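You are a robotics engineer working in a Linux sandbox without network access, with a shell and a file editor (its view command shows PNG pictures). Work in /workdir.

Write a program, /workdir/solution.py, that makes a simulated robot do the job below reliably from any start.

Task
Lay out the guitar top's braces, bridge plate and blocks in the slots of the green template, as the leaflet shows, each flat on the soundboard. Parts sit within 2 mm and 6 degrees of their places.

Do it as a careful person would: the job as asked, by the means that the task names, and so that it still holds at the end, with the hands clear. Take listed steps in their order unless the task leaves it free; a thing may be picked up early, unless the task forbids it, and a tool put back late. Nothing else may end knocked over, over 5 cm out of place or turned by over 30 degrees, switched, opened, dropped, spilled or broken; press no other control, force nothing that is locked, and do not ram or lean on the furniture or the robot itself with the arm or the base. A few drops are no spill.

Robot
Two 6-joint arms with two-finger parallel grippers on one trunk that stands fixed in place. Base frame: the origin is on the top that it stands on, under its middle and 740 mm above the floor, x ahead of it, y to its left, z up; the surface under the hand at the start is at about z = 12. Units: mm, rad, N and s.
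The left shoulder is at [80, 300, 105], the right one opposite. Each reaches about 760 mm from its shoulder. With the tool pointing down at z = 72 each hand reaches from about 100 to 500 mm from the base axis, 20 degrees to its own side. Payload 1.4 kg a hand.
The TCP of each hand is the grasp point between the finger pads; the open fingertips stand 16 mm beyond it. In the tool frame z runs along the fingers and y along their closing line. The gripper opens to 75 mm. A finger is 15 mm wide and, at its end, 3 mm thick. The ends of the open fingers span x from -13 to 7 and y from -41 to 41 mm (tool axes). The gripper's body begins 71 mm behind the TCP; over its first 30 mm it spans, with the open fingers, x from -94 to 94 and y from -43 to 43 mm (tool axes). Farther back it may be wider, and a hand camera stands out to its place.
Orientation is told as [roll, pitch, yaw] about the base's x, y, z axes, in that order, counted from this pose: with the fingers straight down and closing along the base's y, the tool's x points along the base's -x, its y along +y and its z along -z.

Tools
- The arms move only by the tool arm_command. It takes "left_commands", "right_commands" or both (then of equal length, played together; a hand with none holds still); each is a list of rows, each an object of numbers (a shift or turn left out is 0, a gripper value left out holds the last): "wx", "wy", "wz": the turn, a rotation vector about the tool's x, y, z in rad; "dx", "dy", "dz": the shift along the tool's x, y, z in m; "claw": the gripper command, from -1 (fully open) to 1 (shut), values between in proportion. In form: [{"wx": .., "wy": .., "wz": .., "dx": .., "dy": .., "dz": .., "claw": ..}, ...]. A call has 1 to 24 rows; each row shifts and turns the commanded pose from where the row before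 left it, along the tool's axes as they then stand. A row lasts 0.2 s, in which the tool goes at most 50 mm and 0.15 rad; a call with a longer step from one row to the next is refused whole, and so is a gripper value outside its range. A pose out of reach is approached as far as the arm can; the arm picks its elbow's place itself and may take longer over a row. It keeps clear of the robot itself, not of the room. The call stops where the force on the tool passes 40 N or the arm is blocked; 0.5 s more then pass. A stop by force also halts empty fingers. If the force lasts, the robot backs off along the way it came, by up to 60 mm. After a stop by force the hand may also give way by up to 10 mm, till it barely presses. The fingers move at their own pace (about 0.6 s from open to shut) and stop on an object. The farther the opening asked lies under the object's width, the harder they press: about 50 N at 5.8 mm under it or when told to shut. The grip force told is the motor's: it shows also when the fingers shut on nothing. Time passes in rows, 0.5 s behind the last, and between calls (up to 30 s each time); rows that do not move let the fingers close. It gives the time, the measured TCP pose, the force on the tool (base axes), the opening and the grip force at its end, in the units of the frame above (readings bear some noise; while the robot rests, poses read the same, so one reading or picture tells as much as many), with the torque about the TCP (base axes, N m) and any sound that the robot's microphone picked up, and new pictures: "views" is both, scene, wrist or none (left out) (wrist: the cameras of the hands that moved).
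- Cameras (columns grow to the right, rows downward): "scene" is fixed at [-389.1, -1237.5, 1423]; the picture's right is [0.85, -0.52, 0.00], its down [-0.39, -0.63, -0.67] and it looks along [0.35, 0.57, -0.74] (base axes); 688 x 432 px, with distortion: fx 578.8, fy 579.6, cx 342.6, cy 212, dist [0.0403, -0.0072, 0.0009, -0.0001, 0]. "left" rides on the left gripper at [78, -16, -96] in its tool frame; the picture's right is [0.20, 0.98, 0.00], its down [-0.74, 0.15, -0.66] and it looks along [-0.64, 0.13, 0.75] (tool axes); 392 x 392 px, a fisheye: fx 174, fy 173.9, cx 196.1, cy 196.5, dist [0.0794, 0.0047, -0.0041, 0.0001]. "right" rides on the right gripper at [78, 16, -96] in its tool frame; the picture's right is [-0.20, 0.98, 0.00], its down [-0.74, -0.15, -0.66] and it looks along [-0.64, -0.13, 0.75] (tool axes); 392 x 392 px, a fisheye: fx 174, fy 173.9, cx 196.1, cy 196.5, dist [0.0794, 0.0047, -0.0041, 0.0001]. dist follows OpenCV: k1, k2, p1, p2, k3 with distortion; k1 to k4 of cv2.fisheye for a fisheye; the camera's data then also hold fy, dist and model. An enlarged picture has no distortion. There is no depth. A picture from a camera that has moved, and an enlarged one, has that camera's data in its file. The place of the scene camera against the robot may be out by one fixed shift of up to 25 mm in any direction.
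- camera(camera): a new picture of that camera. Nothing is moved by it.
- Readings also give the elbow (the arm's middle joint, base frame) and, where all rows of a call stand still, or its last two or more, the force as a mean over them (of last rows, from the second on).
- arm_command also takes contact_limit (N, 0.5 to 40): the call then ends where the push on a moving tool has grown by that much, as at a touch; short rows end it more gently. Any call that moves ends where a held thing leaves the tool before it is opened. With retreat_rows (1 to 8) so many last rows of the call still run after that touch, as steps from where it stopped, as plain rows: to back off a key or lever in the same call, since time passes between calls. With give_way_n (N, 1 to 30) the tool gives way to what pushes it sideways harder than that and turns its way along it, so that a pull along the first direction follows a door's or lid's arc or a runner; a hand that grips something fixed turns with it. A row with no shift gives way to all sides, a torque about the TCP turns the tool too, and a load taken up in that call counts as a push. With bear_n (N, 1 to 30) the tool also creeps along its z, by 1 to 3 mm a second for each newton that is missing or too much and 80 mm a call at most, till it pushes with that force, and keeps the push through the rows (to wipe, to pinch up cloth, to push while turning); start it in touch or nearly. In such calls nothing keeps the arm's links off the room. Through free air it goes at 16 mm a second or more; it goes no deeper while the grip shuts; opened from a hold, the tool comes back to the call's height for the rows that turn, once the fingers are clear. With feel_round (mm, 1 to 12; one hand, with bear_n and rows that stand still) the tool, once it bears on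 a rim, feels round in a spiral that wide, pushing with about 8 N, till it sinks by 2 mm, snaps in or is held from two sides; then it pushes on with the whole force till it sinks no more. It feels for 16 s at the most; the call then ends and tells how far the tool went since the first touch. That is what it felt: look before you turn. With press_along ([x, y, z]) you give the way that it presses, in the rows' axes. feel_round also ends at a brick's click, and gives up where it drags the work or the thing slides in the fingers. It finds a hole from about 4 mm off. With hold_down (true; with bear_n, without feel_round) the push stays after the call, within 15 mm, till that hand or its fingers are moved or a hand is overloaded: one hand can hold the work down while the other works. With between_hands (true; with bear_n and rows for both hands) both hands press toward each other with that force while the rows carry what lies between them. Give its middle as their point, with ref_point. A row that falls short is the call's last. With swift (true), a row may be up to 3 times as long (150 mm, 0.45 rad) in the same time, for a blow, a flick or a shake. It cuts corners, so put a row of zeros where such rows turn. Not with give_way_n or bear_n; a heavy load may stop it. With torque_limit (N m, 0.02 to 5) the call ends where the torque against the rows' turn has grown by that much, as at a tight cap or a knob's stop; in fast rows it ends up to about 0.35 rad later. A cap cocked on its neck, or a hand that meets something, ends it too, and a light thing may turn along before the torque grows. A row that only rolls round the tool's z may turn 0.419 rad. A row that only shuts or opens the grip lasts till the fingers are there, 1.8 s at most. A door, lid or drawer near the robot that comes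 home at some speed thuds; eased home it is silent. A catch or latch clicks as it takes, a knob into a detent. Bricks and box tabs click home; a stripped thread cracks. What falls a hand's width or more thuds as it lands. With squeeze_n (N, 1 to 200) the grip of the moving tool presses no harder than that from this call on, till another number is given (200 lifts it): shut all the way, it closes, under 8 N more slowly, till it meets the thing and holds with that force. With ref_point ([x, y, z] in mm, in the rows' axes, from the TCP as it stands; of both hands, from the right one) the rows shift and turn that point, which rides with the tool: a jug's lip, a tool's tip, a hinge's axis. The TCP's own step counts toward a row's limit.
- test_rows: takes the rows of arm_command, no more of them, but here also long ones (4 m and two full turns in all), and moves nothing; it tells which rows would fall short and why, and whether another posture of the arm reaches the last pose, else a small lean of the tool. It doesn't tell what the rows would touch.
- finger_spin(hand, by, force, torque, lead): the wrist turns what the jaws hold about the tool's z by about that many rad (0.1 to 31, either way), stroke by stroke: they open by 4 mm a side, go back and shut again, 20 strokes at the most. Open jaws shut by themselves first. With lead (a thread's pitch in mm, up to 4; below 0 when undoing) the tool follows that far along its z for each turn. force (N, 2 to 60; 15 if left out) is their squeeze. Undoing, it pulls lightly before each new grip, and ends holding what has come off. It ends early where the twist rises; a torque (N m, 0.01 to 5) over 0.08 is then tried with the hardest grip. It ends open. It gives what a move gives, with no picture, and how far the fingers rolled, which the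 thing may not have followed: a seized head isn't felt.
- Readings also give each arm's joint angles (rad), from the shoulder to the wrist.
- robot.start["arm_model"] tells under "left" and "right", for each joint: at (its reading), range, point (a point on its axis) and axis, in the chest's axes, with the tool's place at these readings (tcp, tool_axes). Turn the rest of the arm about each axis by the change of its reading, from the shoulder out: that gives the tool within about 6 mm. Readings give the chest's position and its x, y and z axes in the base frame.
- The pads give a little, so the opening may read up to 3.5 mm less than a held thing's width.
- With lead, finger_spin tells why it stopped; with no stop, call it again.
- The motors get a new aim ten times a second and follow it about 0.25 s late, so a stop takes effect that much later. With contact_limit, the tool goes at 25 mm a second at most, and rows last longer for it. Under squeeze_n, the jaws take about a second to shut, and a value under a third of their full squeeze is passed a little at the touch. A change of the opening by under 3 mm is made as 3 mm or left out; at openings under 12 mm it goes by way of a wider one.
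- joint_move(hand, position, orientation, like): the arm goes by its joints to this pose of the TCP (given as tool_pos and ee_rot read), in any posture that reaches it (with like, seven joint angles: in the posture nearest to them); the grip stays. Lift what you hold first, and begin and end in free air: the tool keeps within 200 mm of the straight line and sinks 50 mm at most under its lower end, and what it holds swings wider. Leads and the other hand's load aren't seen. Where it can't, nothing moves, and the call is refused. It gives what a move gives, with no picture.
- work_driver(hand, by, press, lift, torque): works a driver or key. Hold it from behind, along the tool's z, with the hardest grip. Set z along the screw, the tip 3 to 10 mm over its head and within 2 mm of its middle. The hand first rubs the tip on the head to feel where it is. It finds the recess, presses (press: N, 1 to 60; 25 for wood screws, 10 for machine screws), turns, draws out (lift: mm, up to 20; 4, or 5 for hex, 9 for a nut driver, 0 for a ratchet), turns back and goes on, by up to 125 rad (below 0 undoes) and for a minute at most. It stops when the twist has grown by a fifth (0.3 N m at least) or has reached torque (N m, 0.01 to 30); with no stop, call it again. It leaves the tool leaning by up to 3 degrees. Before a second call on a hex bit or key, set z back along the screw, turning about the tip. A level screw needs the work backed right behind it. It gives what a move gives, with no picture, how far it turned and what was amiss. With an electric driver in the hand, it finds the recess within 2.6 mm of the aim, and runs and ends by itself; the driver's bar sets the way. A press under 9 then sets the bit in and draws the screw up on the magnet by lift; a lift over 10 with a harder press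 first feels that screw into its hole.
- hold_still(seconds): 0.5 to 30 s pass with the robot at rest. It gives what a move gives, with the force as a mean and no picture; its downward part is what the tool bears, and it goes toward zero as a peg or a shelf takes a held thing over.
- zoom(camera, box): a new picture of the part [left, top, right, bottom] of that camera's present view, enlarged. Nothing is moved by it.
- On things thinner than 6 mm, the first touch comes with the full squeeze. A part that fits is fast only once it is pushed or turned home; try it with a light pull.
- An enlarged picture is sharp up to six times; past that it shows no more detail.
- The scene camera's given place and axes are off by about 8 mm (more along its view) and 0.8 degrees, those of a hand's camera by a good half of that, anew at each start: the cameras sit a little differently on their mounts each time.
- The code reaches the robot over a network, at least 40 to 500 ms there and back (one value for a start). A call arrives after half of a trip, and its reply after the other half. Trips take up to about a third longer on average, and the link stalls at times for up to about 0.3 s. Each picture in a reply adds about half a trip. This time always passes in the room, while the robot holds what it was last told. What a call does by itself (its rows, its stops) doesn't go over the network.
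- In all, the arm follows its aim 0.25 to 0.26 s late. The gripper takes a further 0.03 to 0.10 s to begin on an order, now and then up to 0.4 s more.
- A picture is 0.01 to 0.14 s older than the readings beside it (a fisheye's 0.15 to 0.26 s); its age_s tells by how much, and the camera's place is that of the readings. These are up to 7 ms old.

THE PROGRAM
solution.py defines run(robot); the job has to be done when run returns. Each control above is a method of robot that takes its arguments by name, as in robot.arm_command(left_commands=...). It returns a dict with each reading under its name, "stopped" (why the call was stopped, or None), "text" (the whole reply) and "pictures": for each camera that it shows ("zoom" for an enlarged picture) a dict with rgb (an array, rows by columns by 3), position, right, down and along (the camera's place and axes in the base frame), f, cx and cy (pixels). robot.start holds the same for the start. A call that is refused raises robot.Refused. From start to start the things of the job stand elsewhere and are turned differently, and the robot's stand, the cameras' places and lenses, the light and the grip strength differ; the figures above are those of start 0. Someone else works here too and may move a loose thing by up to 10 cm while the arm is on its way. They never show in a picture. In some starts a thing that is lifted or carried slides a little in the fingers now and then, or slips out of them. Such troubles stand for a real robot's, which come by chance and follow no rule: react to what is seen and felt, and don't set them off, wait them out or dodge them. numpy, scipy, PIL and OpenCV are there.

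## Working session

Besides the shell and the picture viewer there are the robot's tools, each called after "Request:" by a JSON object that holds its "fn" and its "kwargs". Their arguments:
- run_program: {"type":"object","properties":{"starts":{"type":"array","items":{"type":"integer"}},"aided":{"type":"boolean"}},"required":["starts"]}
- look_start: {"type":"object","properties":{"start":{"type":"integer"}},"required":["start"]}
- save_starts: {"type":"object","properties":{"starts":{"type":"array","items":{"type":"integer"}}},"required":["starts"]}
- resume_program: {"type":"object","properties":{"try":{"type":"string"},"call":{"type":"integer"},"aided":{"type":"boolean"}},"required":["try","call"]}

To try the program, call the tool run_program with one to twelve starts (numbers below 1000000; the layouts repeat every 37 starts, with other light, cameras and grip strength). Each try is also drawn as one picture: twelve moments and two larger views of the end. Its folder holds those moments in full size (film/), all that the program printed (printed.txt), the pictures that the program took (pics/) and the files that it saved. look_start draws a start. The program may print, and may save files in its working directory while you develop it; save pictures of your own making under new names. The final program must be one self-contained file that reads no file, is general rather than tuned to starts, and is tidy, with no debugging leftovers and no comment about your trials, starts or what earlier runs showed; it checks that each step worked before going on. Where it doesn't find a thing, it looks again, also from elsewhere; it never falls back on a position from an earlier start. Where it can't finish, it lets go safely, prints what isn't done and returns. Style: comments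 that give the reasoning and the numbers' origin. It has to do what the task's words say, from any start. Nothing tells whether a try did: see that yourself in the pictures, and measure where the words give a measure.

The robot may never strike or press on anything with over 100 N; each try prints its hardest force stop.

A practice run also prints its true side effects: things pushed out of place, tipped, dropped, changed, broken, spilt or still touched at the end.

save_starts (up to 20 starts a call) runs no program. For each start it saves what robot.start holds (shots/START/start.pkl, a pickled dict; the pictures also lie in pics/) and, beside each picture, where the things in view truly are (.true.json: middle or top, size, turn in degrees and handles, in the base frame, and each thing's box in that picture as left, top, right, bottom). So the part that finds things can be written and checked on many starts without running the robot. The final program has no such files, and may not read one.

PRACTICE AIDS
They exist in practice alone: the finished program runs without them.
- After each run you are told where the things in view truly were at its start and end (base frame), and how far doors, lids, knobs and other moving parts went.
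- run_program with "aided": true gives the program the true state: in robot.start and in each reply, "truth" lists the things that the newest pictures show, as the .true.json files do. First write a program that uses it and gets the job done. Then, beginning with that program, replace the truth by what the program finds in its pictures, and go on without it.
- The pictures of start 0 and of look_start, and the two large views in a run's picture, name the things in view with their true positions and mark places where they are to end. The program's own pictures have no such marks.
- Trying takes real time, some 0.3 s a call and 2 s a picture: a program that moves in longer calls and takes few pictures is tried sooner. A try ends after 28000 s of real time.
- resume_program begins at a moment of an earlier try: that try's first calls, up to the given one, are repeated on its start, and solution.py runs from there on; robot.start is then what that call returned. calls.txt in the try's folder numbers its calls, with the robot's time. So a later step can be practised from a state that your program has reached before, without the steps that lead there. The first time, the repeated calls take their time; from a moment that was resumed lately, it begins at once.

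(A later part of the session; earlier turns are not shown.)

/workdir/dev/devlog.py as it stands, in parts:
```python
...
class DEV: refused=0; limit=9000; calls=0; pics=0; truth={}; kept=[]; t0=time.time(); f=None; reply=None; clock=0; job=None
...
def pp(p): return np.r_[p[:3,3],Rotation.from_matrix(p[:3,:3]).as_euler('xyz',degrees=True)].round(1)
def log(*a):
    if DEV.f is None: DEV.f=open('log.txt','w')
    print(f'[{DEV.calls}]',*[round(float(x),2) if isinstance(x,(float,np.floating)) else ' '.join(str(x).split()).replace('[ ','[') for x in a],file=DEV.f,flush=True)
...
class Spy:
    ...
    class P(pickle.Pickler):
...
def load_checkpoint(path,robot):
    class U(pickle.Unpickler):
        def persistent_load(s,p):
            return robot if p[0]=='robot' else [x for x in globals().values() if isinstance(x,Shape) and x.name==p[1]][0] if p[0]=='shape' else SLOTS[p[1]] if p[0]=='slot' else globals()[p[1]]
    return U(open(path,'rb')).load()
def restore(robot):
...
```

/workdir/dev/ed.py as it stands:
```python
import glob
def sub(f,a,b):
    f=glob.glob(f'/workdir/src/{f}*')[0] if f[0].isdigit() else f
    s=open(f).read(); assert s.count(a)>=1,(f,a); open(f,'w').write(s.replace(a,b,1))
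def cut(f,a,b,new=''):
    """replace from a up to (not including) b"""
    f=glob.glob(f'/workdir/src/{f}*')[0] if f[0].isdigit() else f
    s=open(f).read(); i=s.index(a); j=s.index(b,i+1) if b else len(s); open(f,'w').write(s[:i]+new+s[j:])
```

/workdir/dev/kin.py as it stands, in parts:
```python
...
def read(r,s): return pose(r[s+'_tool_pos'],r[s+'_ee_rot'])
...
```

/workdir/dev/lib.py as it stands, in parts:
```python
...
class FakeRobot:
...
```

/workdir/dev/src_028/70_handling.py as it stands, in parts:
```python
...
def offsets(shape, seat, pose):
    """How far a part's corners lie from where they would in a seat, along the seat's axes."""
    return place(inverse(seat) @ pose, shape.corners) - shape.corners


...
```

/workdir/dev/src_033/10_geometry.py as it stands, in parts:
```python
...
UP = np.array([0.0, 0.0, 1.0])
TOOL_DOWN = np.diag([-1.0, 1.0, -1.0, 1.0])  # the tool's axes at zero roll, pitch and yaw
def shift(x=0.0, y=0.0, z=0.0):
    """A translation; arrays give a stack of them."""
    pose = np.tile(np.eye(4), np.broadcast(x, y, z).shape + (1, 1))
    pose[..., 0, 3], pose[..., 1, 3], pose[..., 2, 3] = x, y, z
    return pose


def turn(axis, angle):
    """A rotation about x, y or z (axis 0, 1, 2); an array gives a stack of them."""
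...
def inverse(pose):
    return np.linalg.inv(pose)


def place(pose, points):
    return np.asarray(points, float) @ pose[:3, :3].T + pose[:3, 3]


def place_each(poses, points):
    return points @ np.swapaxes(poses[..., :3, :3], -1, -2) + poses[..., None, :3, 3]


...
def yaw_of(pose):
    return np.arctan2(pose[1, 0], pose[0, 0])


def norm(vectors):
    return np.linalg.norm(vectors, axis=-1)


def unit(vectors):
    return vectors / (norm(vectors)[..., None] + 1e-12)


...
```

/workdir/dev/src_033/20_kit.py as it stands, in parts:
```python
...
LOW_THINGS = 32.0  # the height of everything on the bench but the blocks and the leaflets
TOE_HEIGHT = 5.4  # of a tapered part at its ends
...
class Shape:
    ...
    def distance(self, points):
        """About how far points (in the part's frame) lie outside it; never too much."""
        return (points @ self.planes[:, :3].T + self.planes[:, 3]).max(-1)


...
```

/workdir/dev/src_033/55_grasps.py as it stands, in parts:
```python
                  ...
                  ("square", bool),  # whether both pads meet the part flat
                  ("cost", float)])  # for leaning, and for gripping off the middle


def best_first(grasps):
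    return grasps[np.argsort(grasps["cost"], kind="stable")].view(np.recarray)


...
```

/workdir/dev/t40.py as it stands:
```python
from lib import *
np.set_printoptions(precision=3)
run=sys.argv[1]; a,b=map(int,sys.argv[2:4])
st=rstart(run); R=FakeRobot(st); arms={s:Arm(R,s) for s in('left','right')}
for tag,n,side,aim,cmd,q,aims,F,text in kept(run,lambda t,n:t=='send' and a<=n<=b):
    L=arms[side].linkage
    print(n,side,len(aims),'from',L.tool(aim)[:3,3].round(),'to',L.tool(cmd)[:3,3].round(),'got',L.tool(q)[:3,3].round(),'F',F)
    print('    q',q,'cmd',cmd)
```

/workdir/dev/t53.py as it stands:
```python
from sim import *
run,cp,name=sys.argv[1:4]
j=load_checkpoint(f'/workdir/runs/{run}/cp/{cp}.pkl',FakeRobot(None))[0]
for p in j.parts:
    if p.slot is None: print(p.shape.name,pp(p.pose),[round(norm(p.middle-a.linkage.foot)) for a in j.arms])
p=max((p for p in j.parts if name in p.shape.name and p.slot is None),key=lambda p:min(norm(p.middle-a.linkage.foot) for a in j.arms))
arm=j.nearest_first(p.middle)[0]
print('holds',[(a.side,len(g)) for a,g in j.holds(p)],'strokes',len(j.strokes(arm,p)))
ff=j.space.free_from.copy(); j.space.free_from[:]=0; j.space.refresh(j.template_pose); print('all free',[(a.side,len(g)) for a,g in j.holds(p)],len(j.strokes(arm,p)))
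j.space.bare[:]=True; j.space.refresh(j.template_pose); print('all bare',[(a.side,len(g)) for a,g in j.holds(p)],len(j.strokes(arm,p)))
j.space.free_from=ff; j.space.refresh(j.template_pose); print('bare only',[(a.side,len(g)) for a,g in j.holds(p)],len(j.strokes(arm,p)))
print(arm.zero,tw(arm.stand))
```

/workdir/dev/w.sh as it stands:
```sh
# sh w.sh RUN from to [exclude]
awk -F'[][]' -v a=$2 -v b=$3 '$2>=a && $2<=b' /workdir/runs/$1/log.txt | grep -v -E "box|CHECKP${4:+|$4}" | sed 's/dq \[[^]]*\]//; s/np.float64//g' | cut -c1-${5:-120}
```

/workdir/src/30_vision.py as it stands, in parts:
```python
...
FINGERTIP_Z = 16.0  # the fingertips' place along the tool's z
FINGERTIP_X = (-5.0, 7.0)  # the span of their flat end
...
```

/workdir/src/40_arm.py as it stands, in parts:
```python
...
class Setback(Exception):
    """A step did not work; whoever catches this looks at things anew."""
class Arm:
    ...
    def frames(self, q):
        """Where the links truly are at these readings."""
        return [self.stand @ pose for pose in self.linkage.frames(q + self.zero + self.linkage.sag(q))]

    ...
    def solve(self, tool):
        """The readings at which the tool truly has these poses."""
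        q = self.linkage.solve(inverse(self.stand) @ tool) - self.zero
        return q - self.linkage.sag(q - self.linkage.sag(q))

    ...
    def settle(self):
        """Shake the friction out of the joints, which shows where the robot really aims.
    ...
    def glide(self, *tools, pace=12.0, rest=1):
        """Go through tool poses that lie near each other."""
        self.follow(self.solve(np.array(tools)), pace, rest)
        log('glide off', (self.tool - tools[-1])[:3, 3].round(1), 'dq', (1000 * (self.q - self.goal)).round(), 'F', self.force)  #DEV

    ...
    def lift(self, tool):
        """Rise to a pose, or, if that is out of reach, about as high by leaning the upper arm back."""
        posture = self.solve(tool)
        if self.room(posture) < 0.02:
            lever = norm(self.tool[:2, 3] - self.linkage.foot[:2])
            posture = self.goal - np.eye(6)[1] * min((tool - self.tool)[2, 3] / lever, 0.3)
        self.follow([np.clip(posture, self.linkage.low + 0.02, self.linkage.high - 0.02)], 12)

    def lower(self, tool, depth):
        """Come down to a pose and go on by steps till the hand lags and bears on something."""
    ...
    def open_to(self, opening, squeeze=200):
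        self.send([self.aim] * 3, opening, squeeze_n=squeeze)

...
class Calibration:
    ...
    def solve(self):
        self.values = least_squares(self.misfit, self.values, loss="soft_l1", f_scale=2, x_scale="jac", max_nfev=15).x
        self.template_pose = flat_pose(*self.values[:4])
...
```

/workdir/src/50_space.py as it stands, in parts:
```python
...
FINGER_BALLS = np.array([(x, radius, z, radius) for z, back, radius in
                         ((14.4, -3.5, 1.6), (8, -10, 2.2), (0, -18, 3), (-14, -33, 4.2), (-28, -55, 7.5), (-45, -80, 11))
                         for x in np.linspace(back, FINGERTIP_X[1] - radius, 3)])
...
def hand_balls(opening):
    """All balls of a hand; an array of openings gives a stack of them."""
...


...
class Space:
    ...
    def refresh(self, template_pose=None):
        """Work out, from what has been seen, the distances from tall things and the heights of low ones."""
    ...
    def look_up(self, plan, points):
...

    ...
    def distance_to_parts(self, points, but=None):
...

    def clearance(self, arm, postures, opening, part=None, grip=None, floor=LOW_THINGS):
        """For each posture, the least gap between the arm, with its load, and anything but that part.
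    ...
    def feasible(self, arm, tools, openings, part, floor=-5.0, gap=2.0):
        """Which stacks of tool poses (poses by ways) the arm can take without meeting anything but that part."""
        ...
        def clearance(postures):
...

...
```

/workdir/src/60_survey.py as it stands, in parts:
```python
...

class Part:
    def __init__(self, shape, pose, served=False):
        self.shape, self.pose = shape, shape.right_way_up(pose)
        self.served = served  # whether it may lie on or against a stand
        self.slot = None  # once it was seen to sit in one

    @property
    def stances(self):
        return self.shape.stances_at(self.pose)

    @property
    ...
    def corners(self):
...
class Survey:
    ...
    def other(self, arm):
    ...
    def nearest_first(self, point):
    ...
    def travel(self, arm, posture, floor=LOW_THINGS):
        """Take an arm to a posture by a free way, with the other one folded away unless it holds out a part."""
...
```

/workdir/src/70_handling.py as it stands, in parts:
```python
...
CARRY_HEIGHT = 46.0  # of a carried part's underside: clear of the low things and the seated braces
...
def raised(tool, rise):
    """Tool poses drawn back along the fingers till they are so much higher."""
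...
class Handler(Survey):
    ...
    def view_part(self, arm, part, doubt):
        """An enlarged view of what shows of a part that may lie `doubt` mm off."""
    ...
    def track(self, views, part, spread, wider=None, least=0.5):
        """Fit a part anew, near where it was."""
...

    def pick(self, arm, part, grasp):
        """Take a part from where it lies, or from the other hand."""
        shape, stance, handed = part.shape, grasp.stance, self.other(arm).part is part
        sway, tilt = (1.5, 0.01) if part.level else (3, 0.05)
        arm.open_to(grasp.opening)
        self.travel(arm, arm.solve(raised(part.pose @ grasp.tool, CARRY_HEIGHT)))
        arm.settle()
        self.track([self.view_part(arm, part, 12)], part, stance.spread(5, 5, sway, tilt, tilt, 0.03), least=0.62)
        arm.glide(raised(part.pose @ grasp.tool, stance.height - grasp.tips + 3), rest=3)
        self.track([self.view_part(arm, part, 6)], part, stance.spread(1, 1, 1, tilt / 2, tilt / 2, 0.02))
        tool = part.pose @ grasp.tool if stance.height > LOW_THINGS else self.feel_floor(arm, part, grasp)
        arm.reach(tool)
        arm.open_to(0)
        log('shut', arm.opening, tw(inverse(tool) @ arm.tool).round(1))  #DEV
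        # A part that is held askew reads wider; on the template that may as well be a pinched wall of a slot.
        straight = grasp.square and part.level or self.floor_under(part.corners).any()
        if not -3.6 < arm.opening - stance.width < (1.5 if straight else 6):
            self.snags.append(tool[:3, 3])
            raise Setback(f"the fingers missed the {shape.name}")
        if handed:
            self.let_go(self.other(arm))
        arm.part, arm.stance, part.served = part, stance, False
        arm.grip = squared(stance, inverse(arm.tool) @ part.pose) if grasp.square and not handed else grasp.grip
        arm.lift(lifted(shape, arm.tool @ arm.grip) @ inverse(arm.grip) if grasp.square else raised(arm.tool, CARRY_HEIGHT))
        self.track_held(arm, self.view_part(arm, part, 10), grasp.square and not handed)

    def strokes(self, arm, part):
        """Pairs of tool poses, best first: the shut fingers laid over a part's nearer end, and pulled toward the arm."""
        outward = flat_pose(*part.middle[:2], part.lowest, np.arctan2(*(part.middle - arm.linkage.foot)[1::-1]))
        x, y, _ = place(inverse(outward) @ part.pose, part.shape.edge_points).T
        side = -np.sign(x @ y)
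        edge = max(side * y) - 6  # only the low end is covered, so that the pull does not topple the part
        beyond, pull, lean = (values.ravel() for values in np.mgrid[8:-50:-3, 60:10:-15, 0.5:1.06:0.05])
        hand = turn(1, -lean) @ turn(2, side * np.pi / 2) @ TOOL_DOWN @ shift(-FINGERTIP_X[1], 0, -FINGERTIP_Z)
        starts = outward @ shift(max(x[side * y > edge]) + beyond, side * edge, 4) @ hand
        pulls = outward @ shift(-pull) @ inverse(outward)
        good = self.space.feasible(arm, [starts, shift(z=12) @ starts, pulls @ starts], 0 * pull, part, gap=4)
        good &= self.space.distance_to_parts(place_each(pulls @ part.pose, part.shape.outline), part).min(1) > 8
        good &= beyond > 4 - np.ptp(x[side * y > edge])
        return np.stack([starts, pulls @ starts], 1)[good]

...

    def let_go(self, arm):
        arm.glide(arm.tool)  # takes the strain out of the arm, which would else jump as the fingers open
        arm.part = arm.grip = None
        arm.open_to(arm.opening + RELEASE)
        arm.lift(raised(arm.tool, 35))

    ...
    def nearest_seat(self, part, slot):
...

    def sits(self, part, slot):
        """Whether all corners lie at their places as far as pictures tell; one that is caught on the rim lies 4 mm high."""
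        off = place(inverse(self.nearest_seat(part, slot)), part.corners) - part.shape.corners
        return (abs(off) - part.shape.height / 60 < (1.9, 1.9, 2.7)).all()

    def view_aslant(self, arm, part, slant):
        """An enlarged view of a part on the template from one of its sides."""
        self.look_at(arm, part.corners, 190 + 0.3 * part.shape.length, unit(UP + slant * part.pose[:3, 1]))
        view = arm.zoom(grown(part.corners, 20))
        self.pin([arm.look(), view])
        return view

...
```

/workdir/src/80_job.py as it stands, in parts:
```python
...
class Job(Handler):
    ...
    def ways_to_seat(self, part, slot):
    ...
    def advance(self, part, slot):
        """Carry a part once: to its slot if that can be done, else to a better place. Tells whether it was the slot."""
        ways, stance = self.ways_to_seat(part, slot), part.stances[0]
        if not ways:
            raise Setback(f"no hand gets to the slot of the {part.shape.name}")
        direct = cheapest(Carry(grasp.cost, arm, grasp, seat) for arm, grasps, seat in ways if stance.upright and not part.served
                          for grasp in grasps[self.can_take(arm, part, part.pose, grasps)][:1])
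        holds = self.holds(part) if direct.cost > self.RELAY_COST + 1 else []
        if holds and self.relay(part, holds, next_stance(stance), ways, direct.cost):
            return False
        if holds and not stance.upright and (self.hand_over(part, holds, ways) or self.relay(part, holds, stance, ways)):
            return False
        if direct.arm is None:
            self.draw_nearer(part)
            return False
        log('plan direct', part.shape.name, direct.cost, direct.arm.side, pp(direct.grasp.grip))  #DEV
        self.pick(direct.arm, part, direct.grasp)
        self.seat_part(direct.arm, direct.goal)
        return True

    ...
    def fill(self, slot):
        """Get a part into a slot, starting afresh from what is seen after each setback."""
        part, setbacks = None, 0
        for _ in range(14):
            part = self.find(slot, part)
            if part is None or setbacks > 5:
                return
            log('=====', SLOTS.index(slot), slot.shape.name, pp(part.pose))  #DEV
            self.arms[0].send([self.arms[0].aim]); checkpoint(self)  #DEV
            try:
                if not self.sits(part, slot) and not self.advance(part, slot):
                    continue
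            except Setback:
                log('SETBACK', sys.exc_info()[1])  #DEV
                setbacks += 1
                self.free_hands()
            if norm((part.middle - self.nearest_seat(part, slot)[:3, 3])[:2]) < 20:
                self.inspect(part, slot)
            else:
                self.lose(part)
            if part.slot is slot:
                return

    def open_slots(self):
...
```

View /workdir/view/a.png

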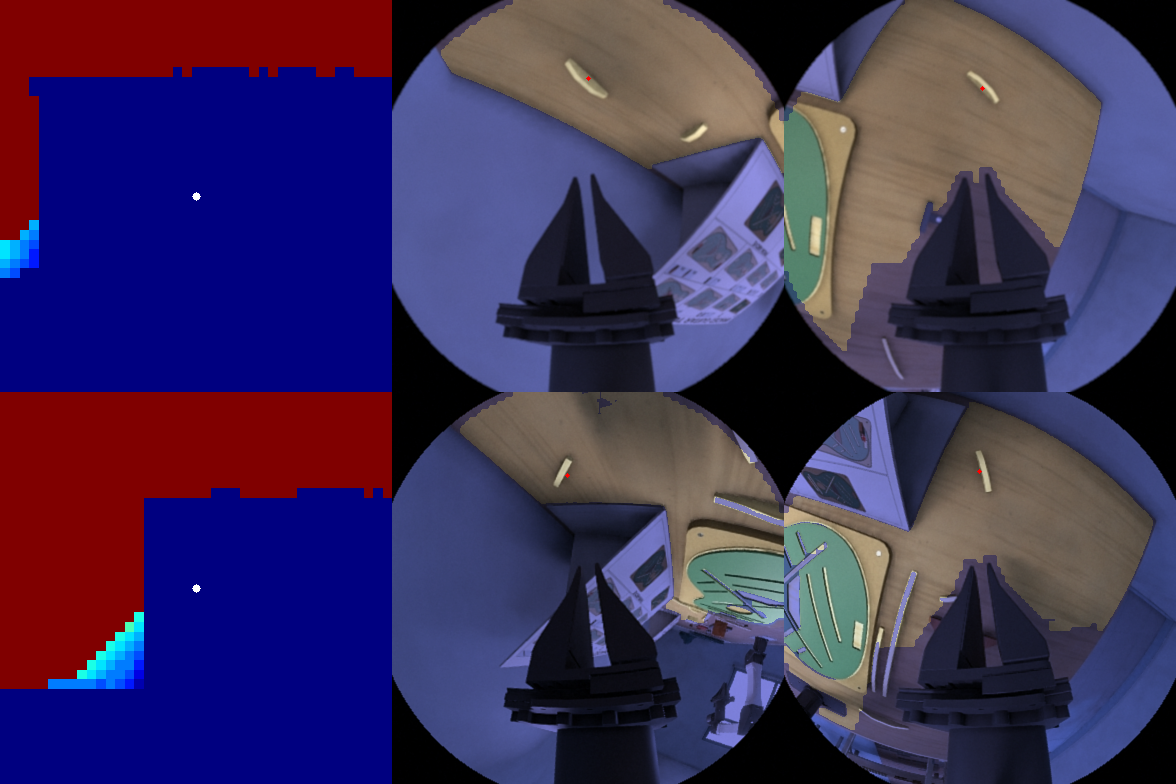

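```bash
cd /workdir/dev; cat > t55.py <<'E'
from sim import *
for run,cp in (('033_start23',591),('033_start28',424)):
    j=load_checkpoint(f'/workdir/runs/{run}/cp/{cp}.pkl',FakeRobot(None))[0]
    p=max((p for p in j.parts if 'long finger' in p.shape.name and p.slot is None),key=lambda p:min(norm(p.middle-a.linkage.foot) for a in j.arms))
    arm=j.nearest_first(p.middle)[0]
    ff=j.space.free_from.copy(); j.space.free_from[:]=0; j.space.refresh(j.template_pose); st=j.strokes(arm,p)
    j.space.free_from=ff; j.space.refresh(j.template_pose)
    for s in st[::len(st)//3]:
        for t in s:
            b=hand_balls(0); P=place(t,b[:,:3]); d=j.space.look_up(j.space.distances,P)-b[:,3]
            print(pp(t),arm.solve(t).round(2),d.min().round(),b[d.argmin()],P[d.argmin()].round(),j.space.clearance(arm,arm.solve(t)[None],0,p,floor=-5).round())
E
python t55.py; sh w.sh 033_start28 470 560 "glide|box|settle|sight|arm_command|zoom|camera|side|end|home|rim" 150 | head -30
```

```text
[ 628.3 -662.5   15.9 -134.2   -0.  -125.1] [-0.48  1.14  0.54  0.65 -0.09  1.51] -15.0 [ -44.    0. -166.   50.] [ 556. -558.  132.] [-15.]
[ 616.1 -653.9   15.9 -134.2   -0.  -125.1] [-0.48  1.05  0.72  0.57 -0.1   1.51] -12.0 [ -44.    0. -166.   50.] [ 544. -549.  132.] [-12.]
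[ 625.9 -660.8   15.9 -134.2   -0.  -125.1] [-0.48  1.12  0.58  0.63 -0.09  1.51] -15.0 [ -44.    0. -166.   50.] [ 554. -556.  132.] [-15.]
[ 613.6 -652.1   15.9 -134.2   -0.  -125.1] [-0.48  1.04  0.75  0.55 -0.1   1.51] -11.0 [ -44.    0. -166.   50.] [ 541. -548.  132.] [-11.]
[ 623.  -658.7   15.3 -131.3    0.  -125.1] [-0.48  1.06  0.73  0.49 -0.1   1.51] -16.0 [ -44.    0. -166.   50.] [ 546. -551.  125.] [-16.]
[ 610.7 -650.1   15.3 -131.3    0.  -125.1] [-0.48  0.99  0.88  0.42 -0.1   1.51] -13.0 [ -44.    0. -110.   45.] [ 568. -567.   88.] [-13.]
[ 618.5 -558.5   19.6  151.4    0.    67.7] [-0.52  1.07  0.5   1.03  0.08 -1.47] -27.0 [  84.   14. -104.   22.] [ 616. -467.  118.] [-27.]
[ 563.  -535.7   19.6  151.4    0.    67.7] [-0.53  0.76  1.07  0.77  0.09 -1.45] -18.0 [  84.   14. -104.   22.] [ 560. -444.  118.] [-18.]
[ 614.5 -556.9   18.8  145.6    0.    67.7] [-0.52  0.93  0.82  0.75  0.1  -1.47] -27.0 [  84.   14. -104.   22.] [ 603. -461.  113.] [-27.]
[ 586.7 -545.5   18.8  145.6    0.    67.7] [-0.53  0.79  1.06  0.64  0.1  -1.46] -27.0 [  84.   14. -104.   22.] [ 575. -450.  113.] [-27.]
[ 610.2 -555.1   19.6  151.4    0.    67.7] [-0.52  1.01  0.62  0.97  0.08 -1.47] -27.0 [  84.   14. -104.   22.] [ 607. -463.  118.] [-27.]
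[ 582.4 -543.7   19.6  151.4    0.    67.7] [-0.53  0.85  0.91  0.84  0.09 -1.46] -27.0 [  84.   14. -104.   22.] [ 580. -452.  118.] [-27.]
[ 605.  -552.9   17.8  139.9    0.    67.7] [-0.53  0.82  1.09  0.5   0.11 -1.47] -27.0 [  84.   14. -104.   22.] [ 585. -454.  106.] [-27.]
[ 591.1 -547.3   17.8  139.9    0.    67.7] [-0.53  0.76  1.19  0.45  0.11 -1.47] -27.0 [  84.   14. -104.   22.] [ 571. -448.  106.] [-27.]
[470] floor at 0.74 part 0.81 [0.] rise -0.07 planned 6.81 True
[474] shut 5.8 [0.4 0.6 -0.6 -0.2 0. 0.1]
[476] track long finger brace 1.0 24 [1.3 -0.1 0.1 0.5 0.3 0.2] z 45.44
[482] track long finger brace 0.89 16 [-0.2 0. 0. 0.2 0.1 0. ] z 26.46
[492] OFF long finger brace [0.9 0.4 -0.3] [2.83 -0.68 6.83]
[501] track long finger brace 0.94 72 [-0.5 0.3 0.2 -0.3 0. -0.2] z 15.12
[501] INSPECT long finger brace 2 [0.5 0.4 0.2]
[501] ===== 5 short finger brace [465. -569.9 3.4 -0.3 0.4 119.7]
[502] plan direct short finger brace 0.57 right [4.6 -0. 23.7 180. 25. 0. ]
[507] track short finger brace 1.0 52 [2. 1. -1.6 0.1 -0.3 -0.2] z 1.7
[509] track short finger brace 1.0 52 [-0.3 1.4 -0.7 0. -0.1 -0.1] z 0.96
[514] floor at 0.56 part 0.96 [0.] rise -0.4 planned 6.92 True
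[516] shut 5.8 [2.3 0.9 -1.3 -0.1 0.4 -0.3]
[518] track short finger brace 1.0 18 [-1.2 0.1 0.1 -0.2 -0.3 0.2] z 45.2
[524] track short finger brace 1.0 11 [0.4 -0. -0. -0.1 0. -0. ] z 26.64
[535] OFF short finger brace [-0.2 0.6 -0. ] [-5.12 1.12 3.18]
[544] track short finger brace 0.92 65 [-0.3 0. 0.1 -0.2 0.2 -0.1] z 15.03
[544] INSPECT short finger brace 2 [0.3 0.1 0.2]
[552] recognise pale [430. 331. 7.] 106 []
[555] recognise pale [347. 508. 7.] 126 []
```

```bash
cd /workdir && PYTHONPATH=dev python - <<'E'
from ed import *
cut('70','    def pick(self','        tool = part.pose @ grasp.tool if','''    def approach(self, arm, part, stance, tool, height):
        """Bring the hand to this height over a pose, told in a part's frame, and see on the way where the part is."""
        sway, tilt = (1.5, 0.01) if part.level else (3, 0.05)
        self.travel(arm, arm.solve(raised(part.pose @ tool, CARRY_HEIGHT)))
        arm.settle()
        self.track([self.view_part(arm, part, 12)], part, stance.spread(5, 5, sway, tilt, tilt, 0.03), least=0.62)
        arm.glide(raised(part.pose @ tool, height), rest=3)
        self.track([self.view_part(arm, part, 6)], part, stance.spread(1, 1, 1, tilt / 2, tilt / 2, 0.02))

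    def pick(self, arm, part, grasp):
        """Take a part from where it lies, or from the other hand."""
        shape, stance, handed = part.shape, grasp.stance, self.other(arm).part is part
        arm.open_to(grasp.opening)
        self.approach(arm, part, stance, grasp.tool, stance.height - grasp.tips + 3)
''')
cut('70','    def strokes(self','    def let_go','''    def drag(self, arm, part, tool, pulls):
        """Lay the shut fingertips on a part at a pose, and slide it by shifting their aim to each of the pulls."""
        touch = inverse(part.pose) @ shift(z=6) @ tool
        arm.open_to(0)
        self.approach(arm, part, part.stances[0], touch, 6)
        if arm.lower(part.pose @ touch, 13):
            log('drag touch', (arm.tool - part.pose @ touch)[:3, 3] + 6 * UP, arm.force)  #DEV
            arm.glide(*shift(*np.transpose(pulls)) @ arm.frames(arm.goal)[-1], pace=3)
            log('dragged', (arm.tool - part.pose @ touch)[:3, 3] + 6 * UP, arm.force)  #DEV
            arm.glide(arm.tool)
        arm.lift(shift(z=CARRY_HEIGHT) @ arm.tool)

    def strokes(self, arm, part):
        """Ways to draw a part toward an arm by a low end, so that it stays up: tool poses and pulls, best first."""
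        x, inward = part.shape.corners[:, 0], unit((arm.linkage.foot - part.middle) * [1, 1, 0])
        ends = np.array([(*part.corners[x == last, :2].mean(0), part.lowest + TOE_HEIGHT) for last in (x.min(), x.max())])
        end, beyond, pull, lean, aside, spin = (values.ravel() for values in np.meshgrid(
            (0, 1), (5, 2), (60, 40, 20), np.arange(0.3, 1.06, 0.05), np.arange(-2, 3) / 4, np.radians([-90, 0, 90])))
        tools = (shift(*(ends[end] - np.outer(beyond, inward)).T) @ turn(2, np.arctan2(*-inward[1::-1]) + aside)
                 @ turn(1, -lean) @ turn(2, spin) @ ON_FINGERTIPS)
        pulls, above = np.outer(pull, inward), shift(z=6) @ tools
        good = self.space.feasible(arm, [tools, above, raised(above, CARRY_HEIGHT), shift(*pulls.T) @ tools], 0 * pull, part, gap=4)
        good &= self.space.distance_to_parts(place(part.pose, part.shape.outline) + pulls[:, None], part).min(1) > 8
        good &= part.shape.distance(place_each(inverse(part.pose) @ above, FINGER_BALLS[:, :3])).min(1) > 3
        rows = np.flatnonzero(good)[np.argsort((abs(aside) + abs(lean - 0.6) - beyond / 2 - pull / 20)[good])]
        return tools[rows], pulls[rows]

    def draw_nearer(self, part):
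        """Drag a low part that no grasp reaches: with shut fingers a hand can lean, and so reach, farther."""
        arm, spread = self.nearest_first(part.middle)[0], part.stances[0].spread
        tools, pulls = self.strokes(arm, part)
        if len(tools) == 0 or part.stances[0].height > LOW_THINGS or norm(part.middle - arm.linkage.foot) < 400:
            raise Setback(f"no way to move the {part.shape.name}")
        log('plan draw', part.shape.name, len(tools), pp(tools[0]), pulls[0])  #DEV
        self.drag(arm, part, tools[0], np.outer(np.arange(1, 7) / 6, pulls[0]))
        part.pose = shift(*pulls[0] * 0.75) @ part.pose  # it swings round to trail the fingers
        self.track([self.view_part(arm, part, 30)], part, spread(5, 5, 1.5, 0.01, 0.01, 0.1), spread(12, 12, 1.5, 0.01, 0.01, 0.7), 0.75)

    def rub_home(self, part, seat):
        """Push a thin part that is caught on its slot's rim home; too little of it stands out to be gripped."""
        spots = np.array([(x, 0, part.shape.height) for x in (-25, 25)])
        spot = max(spots, key=lambda spot: norm(place(seat, spot) - place(part.pose, spot)))
        way = (place(seat, spot) - place(part.pose, spot)) * [1, 1, 0]
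        tools = shift(*place(part.pose, spot)) @ turn(2, yaw_of(seat) + np.radians([90, -90, 45, 135, -45, -135])) @ ON_FINGERTIPS
        # Aimed 6 mm too far, the soft arm pushes hard enough; swinging that push about frees the corners.
        pulls = way + 6 * place_each(turn(2, np.radians([0, 60, 0, -60, 0])), unit(way)[None])[:, 0]
        log('plan rub', part.shape.name, spot, way)  #DEV
        for arm in self.nearest_first(part.middle):
            for tool in tools[self.space.feasible(arm, [tools, raised(tools, CARRY_HEIGHT + 6)], np.zeros(len(tools)), part)]:
                return self.drag(arm, part, tool, pulls)
        raise Setback(f"no hand gets to the {part.shape.name}")

''')
sub('55','''def best_first''','''ON_FINGERTIPS = TOOL_DOWN @ shift(-np.mean(FINGERTIP_X), 0, -FINGERTIP_Z)  # the tool standing on the origin


def best_first''')
s=open('src/55_grasps.py').read().replace('''off the middle


ON_F''','''off the middle
ON_F'''); open('src/55_grasps.py','w').write(s)
sub('60','''        self.slot = None  # once it was seen to sit in one
''','''        self.slot = None  # once it was seen to sit in one
        self.rubs = 0  # how often it was pushed toward one
''')
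sub('80','''        ways, stance = self.ways_to_seat(part, slot), part.stances[0]
        if not ways:''','''        if part.shape.thin and part.rubs < 3 and abs(self.offsets(part, slot)).max() < 8:
            part.rubs += 1
            self.rub_home(part, self.nearest_seat(part, slot))
            return True
        ways, stance, part.rubs = self.ways_to_seat(part, slot), part.stances[0], 0
        if not ways:''')
cut('70','    def sits(self','    def view_aslant','''    def offsets(self, part, slot):
        """How far each corner of a part lies from its place in a slot."""
        return place(inverse(self.nearest_seat(part, slot)), part.corners) - part.shape.corners

    def sits(self, part, slot):
        """Whether a part lies in a slot as far as pictures tell; a corner that is caught on the rim lies 4 mm high."""
        return (abs(self.offsets(part, slot)) - part.shape.height / 60 < (1.9, 1.9, 2.7)).all()

''')
sub('80','for _ in range(14):','for _ in range(25):')
sub('80','setbacks > 5','setbacks > 10')
E
grep -n "FINGERTIP_X =" src/*; python build.py; cd dev; sed -i 's/len(j.strokes(arm,p))/len(j.strokes(arm,p)[0])/g' t53.py; python t53.py 033_start23 591 "long finger" | tail -5;  python t53.py 033_start28 424 "long finger" | tail -5; cat ../runs/033_start31/cp/index.txt | cut -d' ' -f1 | tr '\n' ' '; sed -n '/^def restore/,$p' devlog.py | head -30; cat ../build.py
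```

```text
src/30_vision.py:8:FINGERTIP_X = (-5.0, 7.0)  # the span of their flat end
2495 lines
holds [] strokes 133
all free [] 327
all bare [] 435
bare only [] 152
[ 0.01 -0.   -0.01 -0.01 -0.01 -0.03] [-4.08  0.18  0.21  0.03 -0.85  0.  ]
holds [('right', 3)] strokes 0
all free [('right', 243)] 126
all bare [('right', 275)] 380
bare only [('right', 3)] 0
[-0.   -0.    0.    0.03 -0.02  0.01] [ 2.22 -1.39 -1.69 -0.11 -0.94 -0.  ]
130 171 185 222 268 289 338 373 418 449 484 516 563 580 621 652 692 733 774 803 865 917 963 1001 1048 1073 1135 1160 1186 1201 1231 1247 1278 1423 1450 1466 1496 1518 1536 1678 1763 1796 1828 1867 1896 1929 1965 1996 2026 2060 2091 2121 2158 2192 2224 2239 2257 2288 2307 def restore(robot):
    import glob
    st=robot.start
    if st['clock']<1: return None,None
    best=[]
    for f in sorted(glob.glob('/workdir/runs/*/cp/index.txt'))[::-1]:
        for l in open(f):
            n,c,a,b=l.split(); best.append((round(abs(float(c)-st['clock'])/10+abs(float(a)-st['left_tool_pos'][0])+abs(float(b)-st['right_tool_pos'][0]),3),len(best),f.replace('index.txt',n+'.pkl')))
    d,_,path=min(best); job,extra,DEV.calls,_=load_checkpoint(path,robot); log('restored',path,d); job.__class__=Job; return job,extra
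def layout_truth():
    import glob,re
    s=int(re.search(r'start(\d+)',os.getcwd()).group(1))%37; T={}
    for f in glob.glob(f'/workdir/shots/{s}/pics/*.true.json'):
        for t in json.load(open(f))['things']:
            if 'centre' in t: T[t['name'],tuple(t['centre'])]=t
    return true_parts(list(T.values()))
def compare(parts):
    T=layout_truth()
    for p in parts:
        t=min((t for t in T if t.shape is p.shape),key=lambda t:norm(t.middle-p.middle),default=None)
        if t: log('FOUND',p.shape.name,(p.middle-t.middle).round(),round(np.degrees(wrap(yaw_of(p.pose)-yaw_of(t.pose)))),pp(p.pose)[3:5])
def truth_near(part):
    p=min((p for p in true_parts(getattr(DEV,'last_truth',[])) if p.shape is part.shape),key=lambda p:norm(p.middle-part.middle),default=None)
    return p and (p.truth['tilt'],p.truth['foot_top_z'][0]-15,p.truth['foot_top_z'][1]-15-int(part.shape.height))
"""python build.py [experiment.py] -> solution.py ; python build.py final -> without the DEV lines"""
import glob,sys,re
text=''.join(open(f).read() for f in sorted(glob.glob('/workdir/src/*.py')))
arg=sys.argv[1] if len(sys.argv)>1 else ''
if arg=='final':
    text=''.join(l for l in text.splitlines(True) if '#DEV' not in l)
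else:
    text+='\n'+open('/workdir/dev/devlog.py').read()
    if arg: text+='\n'+open(arg).read()
    text+='\nrun=dev_wrap(run)\n'
compile(text,'solution.py','exec')
open('/workdir/solution.py','w').write(text); print(len(text.splitlines()),'lines')
```

```bash
cd /workdir && PYTHONPATH=dev python - <<'E'
from ed import *
sub('60','''class Part:
''','''class Part:
    rubs = 0  #DEV
''')
E
cat > dev/e22.py <<'E'
def run(robot):
    job=restore(robot)[0]
    job.fill(job.open_slots()[0])
    print([s.shape.name for s in job.open_slots()])
E
python build.py dev/e22.py
```

```text
2501 lines
```

Request:
{"fn": "resume_program", "kwargs": {"try": "033_start31", "call": 418}}

```text
start 31: the program ran to its end; ended at 947 s after 56 calls; force stops 0; side effects: none; picture: runs/035_start31/film.png
truly, at the start (base frame, mm): lower cross brace middle [428.0, 189.0, 8.0], turned -1.0 degrees; upper cross brace middle [350.0, -314.0, 8.0], turned 2.0 degrees; transverse bar middle [322.0, 250.0, 8.0], turned 0.0 degrees; flat brace middle [279.0, 290.0, 11.0], turned 0.0 degrees; long tone bar middle [239.0, -531.0, 7.0], turned 168.0 degrees; short tone bar middle [210.0, -389.0, 7.0], turned 32.0 degrees; long finger brace middle [123.0, 180.0, 6.0], turned -94.0 degrees; short finger brace middle [407.0, 289.0, 6.0], turned -179.0 degrees; long finger brace middle [310.0, -388.0, 6.0], turned 112.0 degrees; short finger brace middle [468.0, -426.0, 6.0], turned 53.0 degrees; bridge plate middle [419.0, -397.0, 10.0], turned 0.0 degrees; neck block middle [83.0, 66.0, 29.0], turned -88.0 degrees; end block middle [358.0, 346.0, 33.0], turned -40.0 degrees; maple spacer middle [359.0, 485.0, 5.0], turned -87.0 degrees; pole piece middle [299.0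, 475.0, 19.0], turned -90.0 degrees; pole piece middle [254.0, 475.0, 19.0], turned -90.0 degrees
truly, at the end (base frame, mm): lower cross brace middle [428.0, 189.0, 8.0], turned -1.0 degrees; upper cross brace middle [350.0, -314.0, 8.0], turned 2.0 degrees; transverse bar middle [322.0, 250.0, 8.0], turned 0.0 degrees; flat brace middle [353.0, 107.0, 18.0], turned 0.0 degrees; long tone bar middle [239.0, -531.0, 7.0], turned 168.0 degrees; short tone bar middle [210.0, -389.0, 7.0], turned 32.0 degrees; long finger brace middle [123.0, 180.0, 6.0], turned -94.0 degrees; short finger brace middle [407.0, 289.0, 6.0], turned -179.0 degrees; long finger brace middle [310.0, -388.0, 6.0], turned 112.0 degrees; short finger brace middle [468.0, -426.0, 6.0], turned 53.0 degrees; bridge plate middle [354.0, -89.0, 17.0], turned -90.0 degrees; neck block middle [83.0, 66.0, 29.0], turned -88.0 degrees; end block middle [358.0, 346.0, 33.0], turned -40.0 degrees; leaflet middle [617.0, -89.0, 133.0], turned -91.0 degrees; maple spacer middle [359.0, 485.0, 5.0], turned -87.0 degrees; bar magnet middle [247.0, 730.0, 5.0], turned -86.0 degrees
['lower cross brace', 'upper cross brace', 'long finger brace', 'short finger brace', 'long finger brace', 'short finger brace', 'long tone bar', 'short tone bar', 'transverse bar', 'neck block', 'end block']
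```

Request:
{"fn": "resume_program", "kwargs": {"try": "033_start23", "call": 591}}

```text
start 23: the program ran to its end; ended at 1969 s after 253 calls; force stops 0; side effects: none; picture: runs/036_start23/film.png
truly, at the start (base frame, mm): lower cross brace middle [300.0, -97.0, 8.0], turned 178.0 degrees; upper cross brace middle [286.0, -618.0, 8.0], turned 1.0 degrees; transverse bar middle [122.0, 54.0, 8.0], turned 105.0 degrees; flat brace middle [292.0, -56.0, 3.0], turned 3.0 degrees; long tone bar middle [86.0, -680.0, 7.0], turned 18.0 degrees; short tone bar middle [276.0, -816.0, 7.0], turned 33.0 degrees; long finger brace middle [144.0, -188.0, 6.0], turned -94.0 degrees; short finger brace middle [480.0, -43.0, 6.0], turned 75.0 degrees; long finger brace middle [617.0, -694.0, 6.0], turned -112.0 degrees; short finger brace middle [592.0, -564.0, 6.0], turned 6.0 degrees; bridge plate middle [419.0, -697.0, 10.0], turned 0.0 degrees; neck block middle [271.0, 46.0, 29.0], turned 63.0 degrees; end block middle [496.0, 50.0, 33.0], turned -47.0 degrees; pickup cover middle [429.0, 240.0, 12.0], turned -95.0 degrees; maple spacer middle [359.0, 285.0, 5.0], turned -93.0 degrees; pole piece middle [299.0, 295.0, 19.0], turned -90.0 degrees
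truly, at the end (base frame, mm): lower cross brace middle [382.0, -358.0, 23.0], turned -45.0 degrees; upper cross brace middle [325.0, -359.0, 23.0], turned -135.0 degrees; transverse bar middle [122.0, 54.0, 8.0], turned 105.0 degrees; flat brace middle [354.0, -193.0, 18.0], turned 0.0 degrees; long tone bar middle [86.0, -680.0, 7.0], turned 18.0 degrees; short tone bar middle [276.0, -816.0, 7.0], turned 33.0 degrees; long finger brace middle [440.0, -362.0, 21.0], turned -135.0 degrees; short finger brace middle [480.0, -43.0, 6.0], turned 75.0 degrees; long finger brace middle [267.0, -363.0, 21.0], turned 135.0 degrees; short finger brace middle [467.0, -401.0, 21.0], turned 45.0 degrees; bridge plate middle [354.0, -389.0, 17.0], turned -90.0 degrees; neck block middle [271.0, 46.0, 29.0], turned 63.0 degrees; end block middle [496.0, 50.0, 33.0], turned -47.0 degrees; bar magnet middle [247.0, 430.0, 5.0], turned -86.0 degrees; pickup base plate middle [254.0, 595.0, 18.0], turned -90.0 degrees; pole piece middle [254.0, 295.0, 19.0], turned -90.0 degrees
['short finger brace', 'long tone bar', 'short tone bar', 'transverse bar', 'neck block', 'end block']
```

```bash
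cd /workdir; sh dev/w.sh 035_start31 0 2000 "glide|box|settle|sight|arm_command|zoom|camera" 150; sh dev/w.sh 036_start23 0 2000 "glide|box|settle|sight|arm_command|zoom|camera|side|end|home|rim" 150 | head -70
```

```text
[418] restored /workdir/runs/033_start31/cp/418.pkl 0.1
[418] ===== 1 bridge plate [356. -90.9 18.3 1.6 1.8 -0.7]
[419] plan rub bridge plate [-25. 0. 4.] [2.12 0.09 -0. ]
[426] track bridge plate 0.97 68 [0.4 -1. -0.2 -0.2 -0. 0.1] z 18.05
[428] track bridge plate 0.91 52 [0.5 -0.9 -0.9 0. 0. -0.3] z 17.12
[434] drag touch [-0.38 1.14 -0.16] [2. 1.6 6.2]
[435] dragged [5.91 1.94 -0.72] [-3.5 -3.5 -0.1]
[443] track bridge plate 0.84 115 [-1.5 -0.6 2.4 -2.2 2. 0.1] z 17.27
[443] INSPECT bridge plate 2 [1.5 0.7 5. ]
[449] track bridge plate 0.86 160 [-1.3 -0.6 2.2 -1.9 2.1 0. ] z 17.09
[449] INSPECT bridge plate 3 [1.4 0.6 4.8]
[449] ===== 1 bridge plate [356.9 -91.6 17.1 -1.9 2.1 -0.9]
[450] plan rub bridge plate [-25. 0. 4.] [1.19 0.43 -0. ]
[457] track bridge plate 1.0 65 [0. -0.7 -0.6 -0. 0. 0.3] z 16.51
[459] track bridge plate 0.96 55 [0.7 -0.7 -0.2 -0. -0. -0.1] z 16.32
[465] drag touch [0.88 0.26 -0.37] [-0.9 1. 6.8]
[466] dragged [5.78 0.6 -1.79] [-3.1 -3. -0.7]
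[474] track bridge plate 0.91 103 [-0.5 -0.1 1.1 0.1 0. -0. ] z 15.95
[474] INSPECT bridge plate 2 [0.5 0.1 1.1]
[474] end: pics 14 clock 946.5 real 69.73 cpu 2.03
[591] restored /workdir/runs/033_start23/cp/591.pkl 0.6
[591] ===== 6 long finger brace [615.7 -690.3 0.8 0.2 0.2 68.5]
[592] plan draw long finger brace 133 [599.2 -714.3 17.3 134.2 0. 54.9] [-49.1 34.48 -0. ]
[596] track long finger brace 1.0 58 [1. 1.2 -1.2 -0. -0.1 0.2] z -0.41
[598] track long finger brace 1.0 56 [1.9 -1. -0.7 -0. -0. 0.1] z -1.12
[610] track long finger brace 0.92 45 [-13.1 -40.5 -0.2 0.1 -0.1 5.3] z -1.44
[610] ===== 6 long finger brace [612.7 -688.4 -1.4 0.2 -0.1 74.2]
[611] plan draw long finger brace 116 [598.9 -713.4 15.1 134.2 0. 54.9] [-49.09 34.5 -0. ]
[617] track long finger brace 1.0 58 [1.5 0.1 1.8 -0.1 0.3 -0.1] z 0.41
[619] track long finger brace 1.0 58 [0.7 0.5 -1.5 0. -0.1 0.1] z -1.05
[631] track long finger brace 1.0 58 [-18.1 -33.7 -1. 0.1 -0.2 -0.3] z -2.04
[631] ===== 6 long finger brace [603.4 -686.8 -2. 0.2 0. 73.9]
[632] plan draw long finger brace 131 [589.9 -712.1 15. 137. 0. 54.6] [-48.88 34.8 -0. ]
[636] track long finger brace 1.0 58 [2.5 -0. 1.4 -0.1 0.2 0. ] z -0.66
[638] track long finger brace 1.0 58 [1.7 -0.4 -0.5 0. 0. 0.1] z -1.18
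[650] track long finger brace 0.94 49 [-16.9 -38.4 0.7 -0. 0.1 -0.3] z -0.48
[650] ===== 6 long finger brace [600.6 -683.6 -0.5 0.1 0.3 73.7]
[651] plan draw long finger brace 159 [588.7 -707.6 17. -139.9 0. -125.4] [-48.93 34.72 -0. ]
[656] track long finger brace 0.98 57 [0.3 0.1 0.4 -0. -0.1 0.1] z -0.11
[658] track long finger brace 1.0 58 [-1. 0.8 -1. -0. -0.1 -0.2] z -1.07
[661] drag touch [0.91 -0.15 5.3 ] [2. -0.8 2.4]
[662] dragged [-47.52 32.97 3.62] [8.1 -5.1 -0.7]
[665] track long finger brace 1.0 58 [-0.1 16. 1.7 -0. -0.2 6.9] z 0.65
[665] ===== 6 long finger brace [547.5 -653.5 0.7 0.1 -0.1 80.5]
[666] plan relay long finger brace inf 4.74 right True 2.46 0.7 58.0 [370. -660. 0. 0. 0. 67.2]
[672] track long finger brace 1.0 58 [-0.4 1.1 -0.8 -0. -0. -0.2] z -0.13
[674] track long finger brace 0.98 57 [2. -0.8 -0.6 -0. 0. 0.5] z -0.68
[680] floor at -1.24 part -0.69 [0.] rise -0.55 planned -0.71 True
[687] shut 56.8 [0.8 0.6 -0.7 0.3 0. 0.3]
[689] track long finger brace 1.0 36 [-0.2 -1.3 -0.1 0.3 0.3 -0. ] z 43.3
[700] laid True [-0.4 -1.3 -0.4 -0.9 0.2 0.2]
[703] ===== 6 long finger brace [370.6 -661.7 0.4 0. 0. 67.4]
[704] plan direct long finger brace 0.0 right [1. 0. 22. 180. 0. 180.]
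[708] track long finger brace 0.98 57 [-1.2 -0.7 0.6 0. -0.1 -0.1] z 1.01
[710] track long finger brace 0.91 48 [-0.4 0.3 -0.1 -0. -0. -0.1] z 0.87
[714] floor at 1.01 part 0.87 [0.] rise 0.14 planned 6.85 True
[718] shut 6.0 [-3.4 3.6 3. -0.4 -0.4 -0.3]
[720] track long finger brace 1.0 25 [1.4 -0.3 0.1 0.4 0.3 0.3] z 43.75
[726] track long finger brace 1.0 25 [-0.1 -0.1 0. 0.3 0.2 0.2] z 27.12
[734] OFF long finger brace [-0.2 -0.1 1.3] [0.5 -2.7 16.6]
[738] track long finger brace 0.88 22 [-0.1 0. -0. -0.1 0.1 0.1] z 28.48
[746] OFF long finger brace [-0.7 0.8 1.8] [2.2 -2.5 22. ]
[750] track long finger brace 0.96 24 [-0.1 0.1 -0. -0.1 0.1 0.1] z 27.37
[757] OFF long finger brace [-0.1 0.2 1.1] [0. -2.8 17.4]
[761] track long finger brace 0.88 22 [0.2 -0.1 0. 0.2 0.2 0.1] z 28.68
[769] OFF long finger brace [-3. -0.5 1.8] [0.2 -3. 21.4]
[773] track long finger brace 0.96 24 [-0.1 0.1 -0. -0.1 0. 0. ] z 25.63
[781] OFF long finger brace [0.7 -0.1 2.1] [1.9 -1.6 17.9]
[781] SETBACK the long finger brace does not go into its slot
[791] laid True [0.8 -0.8 0.6 -0.3 -0.5 -0.2]
[794] explore [180. -20. 0.]
[800] recognise pale [179. -14. 7.] 59 [('long finger brace', 0.15, 1.0, [5.8, 0.3, 0.4]), ('maple spacer', 1.69, 0.72, [1.7, 89.9, -0.6]), ('maple sp
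[800] ===== 6 long finger brace [177.6 -15.5 5.8 0.3 0.4 95.5]
[801] plan direct long finger brace 0.0 right [1. 0. 22. 180. 0. 180.]
[805] track long finger brace 0.97 56 [-5.1 -1.9 -3.6 -0. 0.5 -0.3] z 2.29
[807] track long finger brace 0.98 52 [0.1 -0.4 -0.6 -0. 0. 0.1] z 1.69
[811] floor at 0.76 part 1.67 [0.] rise -0.92 planned 7.55 True
[818] shut 6.0 [1.2 -0.5 -0.5 0.2 0.3 0. ]
[820] track long finger brace 1.0 24 [1.5 -0.2 0.1 0.1 0.2 0.2] z 45.96
[826] track long finger brace 0.96 23 [-0.1 -0. 0. 0.1 0.1 0.1] z 25.14
[835] OFF long finger brace [0.2 -0.1 -0.3] [-1.8 0.2 6.3]
[844] track long finger brace 0.88 72 [0.1 0. 0.4 -0.1 -0.2 -0.3] z 15.28
[844] INSPECT long finger brace 2 [0.1 0.1 0.5]
```

```bash
cd /workdir/dev; python t40.py 036_start23 706 719 | cut -c1-200;  sh w.sh 036_start23 724 736 "box|sight|arm_command|zoom|camera" 150
```

```text
[724] settle [0.5 -0.11 -0.14 0.06 0.16 -0.33]
[726] track long finger brace 1.0 25 [-0.1 -0.1 0. 0.3 0.2 0.2] z 27.12
[727] glide off [0. -0.1 -0.7]  F [0.9 -1. 1.6]
[728] glide off [-0.5 -0. -0.9]  F [0.3 0. 1. ]
[729] glide off [-0.3 0.2 -0.1]  F [0.4 -0.5 3.8]
[730] glide off [-0.5 -0.2 1. ]  F [-0.3 -0.9 9.1]
[730] rim at 2.96 [2.9 1.4 2.9 -0.1 -0.3 0.1]
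[731] glide off [-1. -0.1 -0.4]  F [3.4 0. 0.7]
[732] glide off [2.9 4.9 2.1]  F [3.8 0.7 0.1]
[732] side [[-1.5 1.7 1.8] [-1. 2.2 9.7]] F [-2. -3. 0.]
[733] glide off [5.3 -3.3 1.7]  F [0.1 -3.9 6.8]
[733] end [[0.2 -0.4 -1.3] [1. -0.3 8.6]] F [-3. 3. 7.]
[734] glide off [-0.3 -0. 4.3]  F [0.5 -2.7 16.6]
[734] home [[0.2 0.2 1.2] [0.2 0.1 1.3]] F [-2. 2. 17.]
[734] OFF long finger brace [-0.2 -0.1 1.3] [0.5 -2.7 16.6]
[735] glide off [-2.2 0.8 -0. ]  F [-0.7 -0.1 -2.8]
[736] settle [0.81 -0.88 -0.38 -0. 0.29 0.26]Traceback (most recent call last):
  File "/workdir/dev/t40.py", line 4, in <module>
    st=rstart(run); R=FakeRobot(st); arms={s:Arm(R,s) for s in('left','right')}
                                             ~~~^^^^^
  File "/workdir/src/40_arm.py", line 34, in __init__
    self.first_picture = start["pictures"][side]
                         ~~~~~~~~~~~~~~~~~^^^^^^
KeyError: 'left'
```

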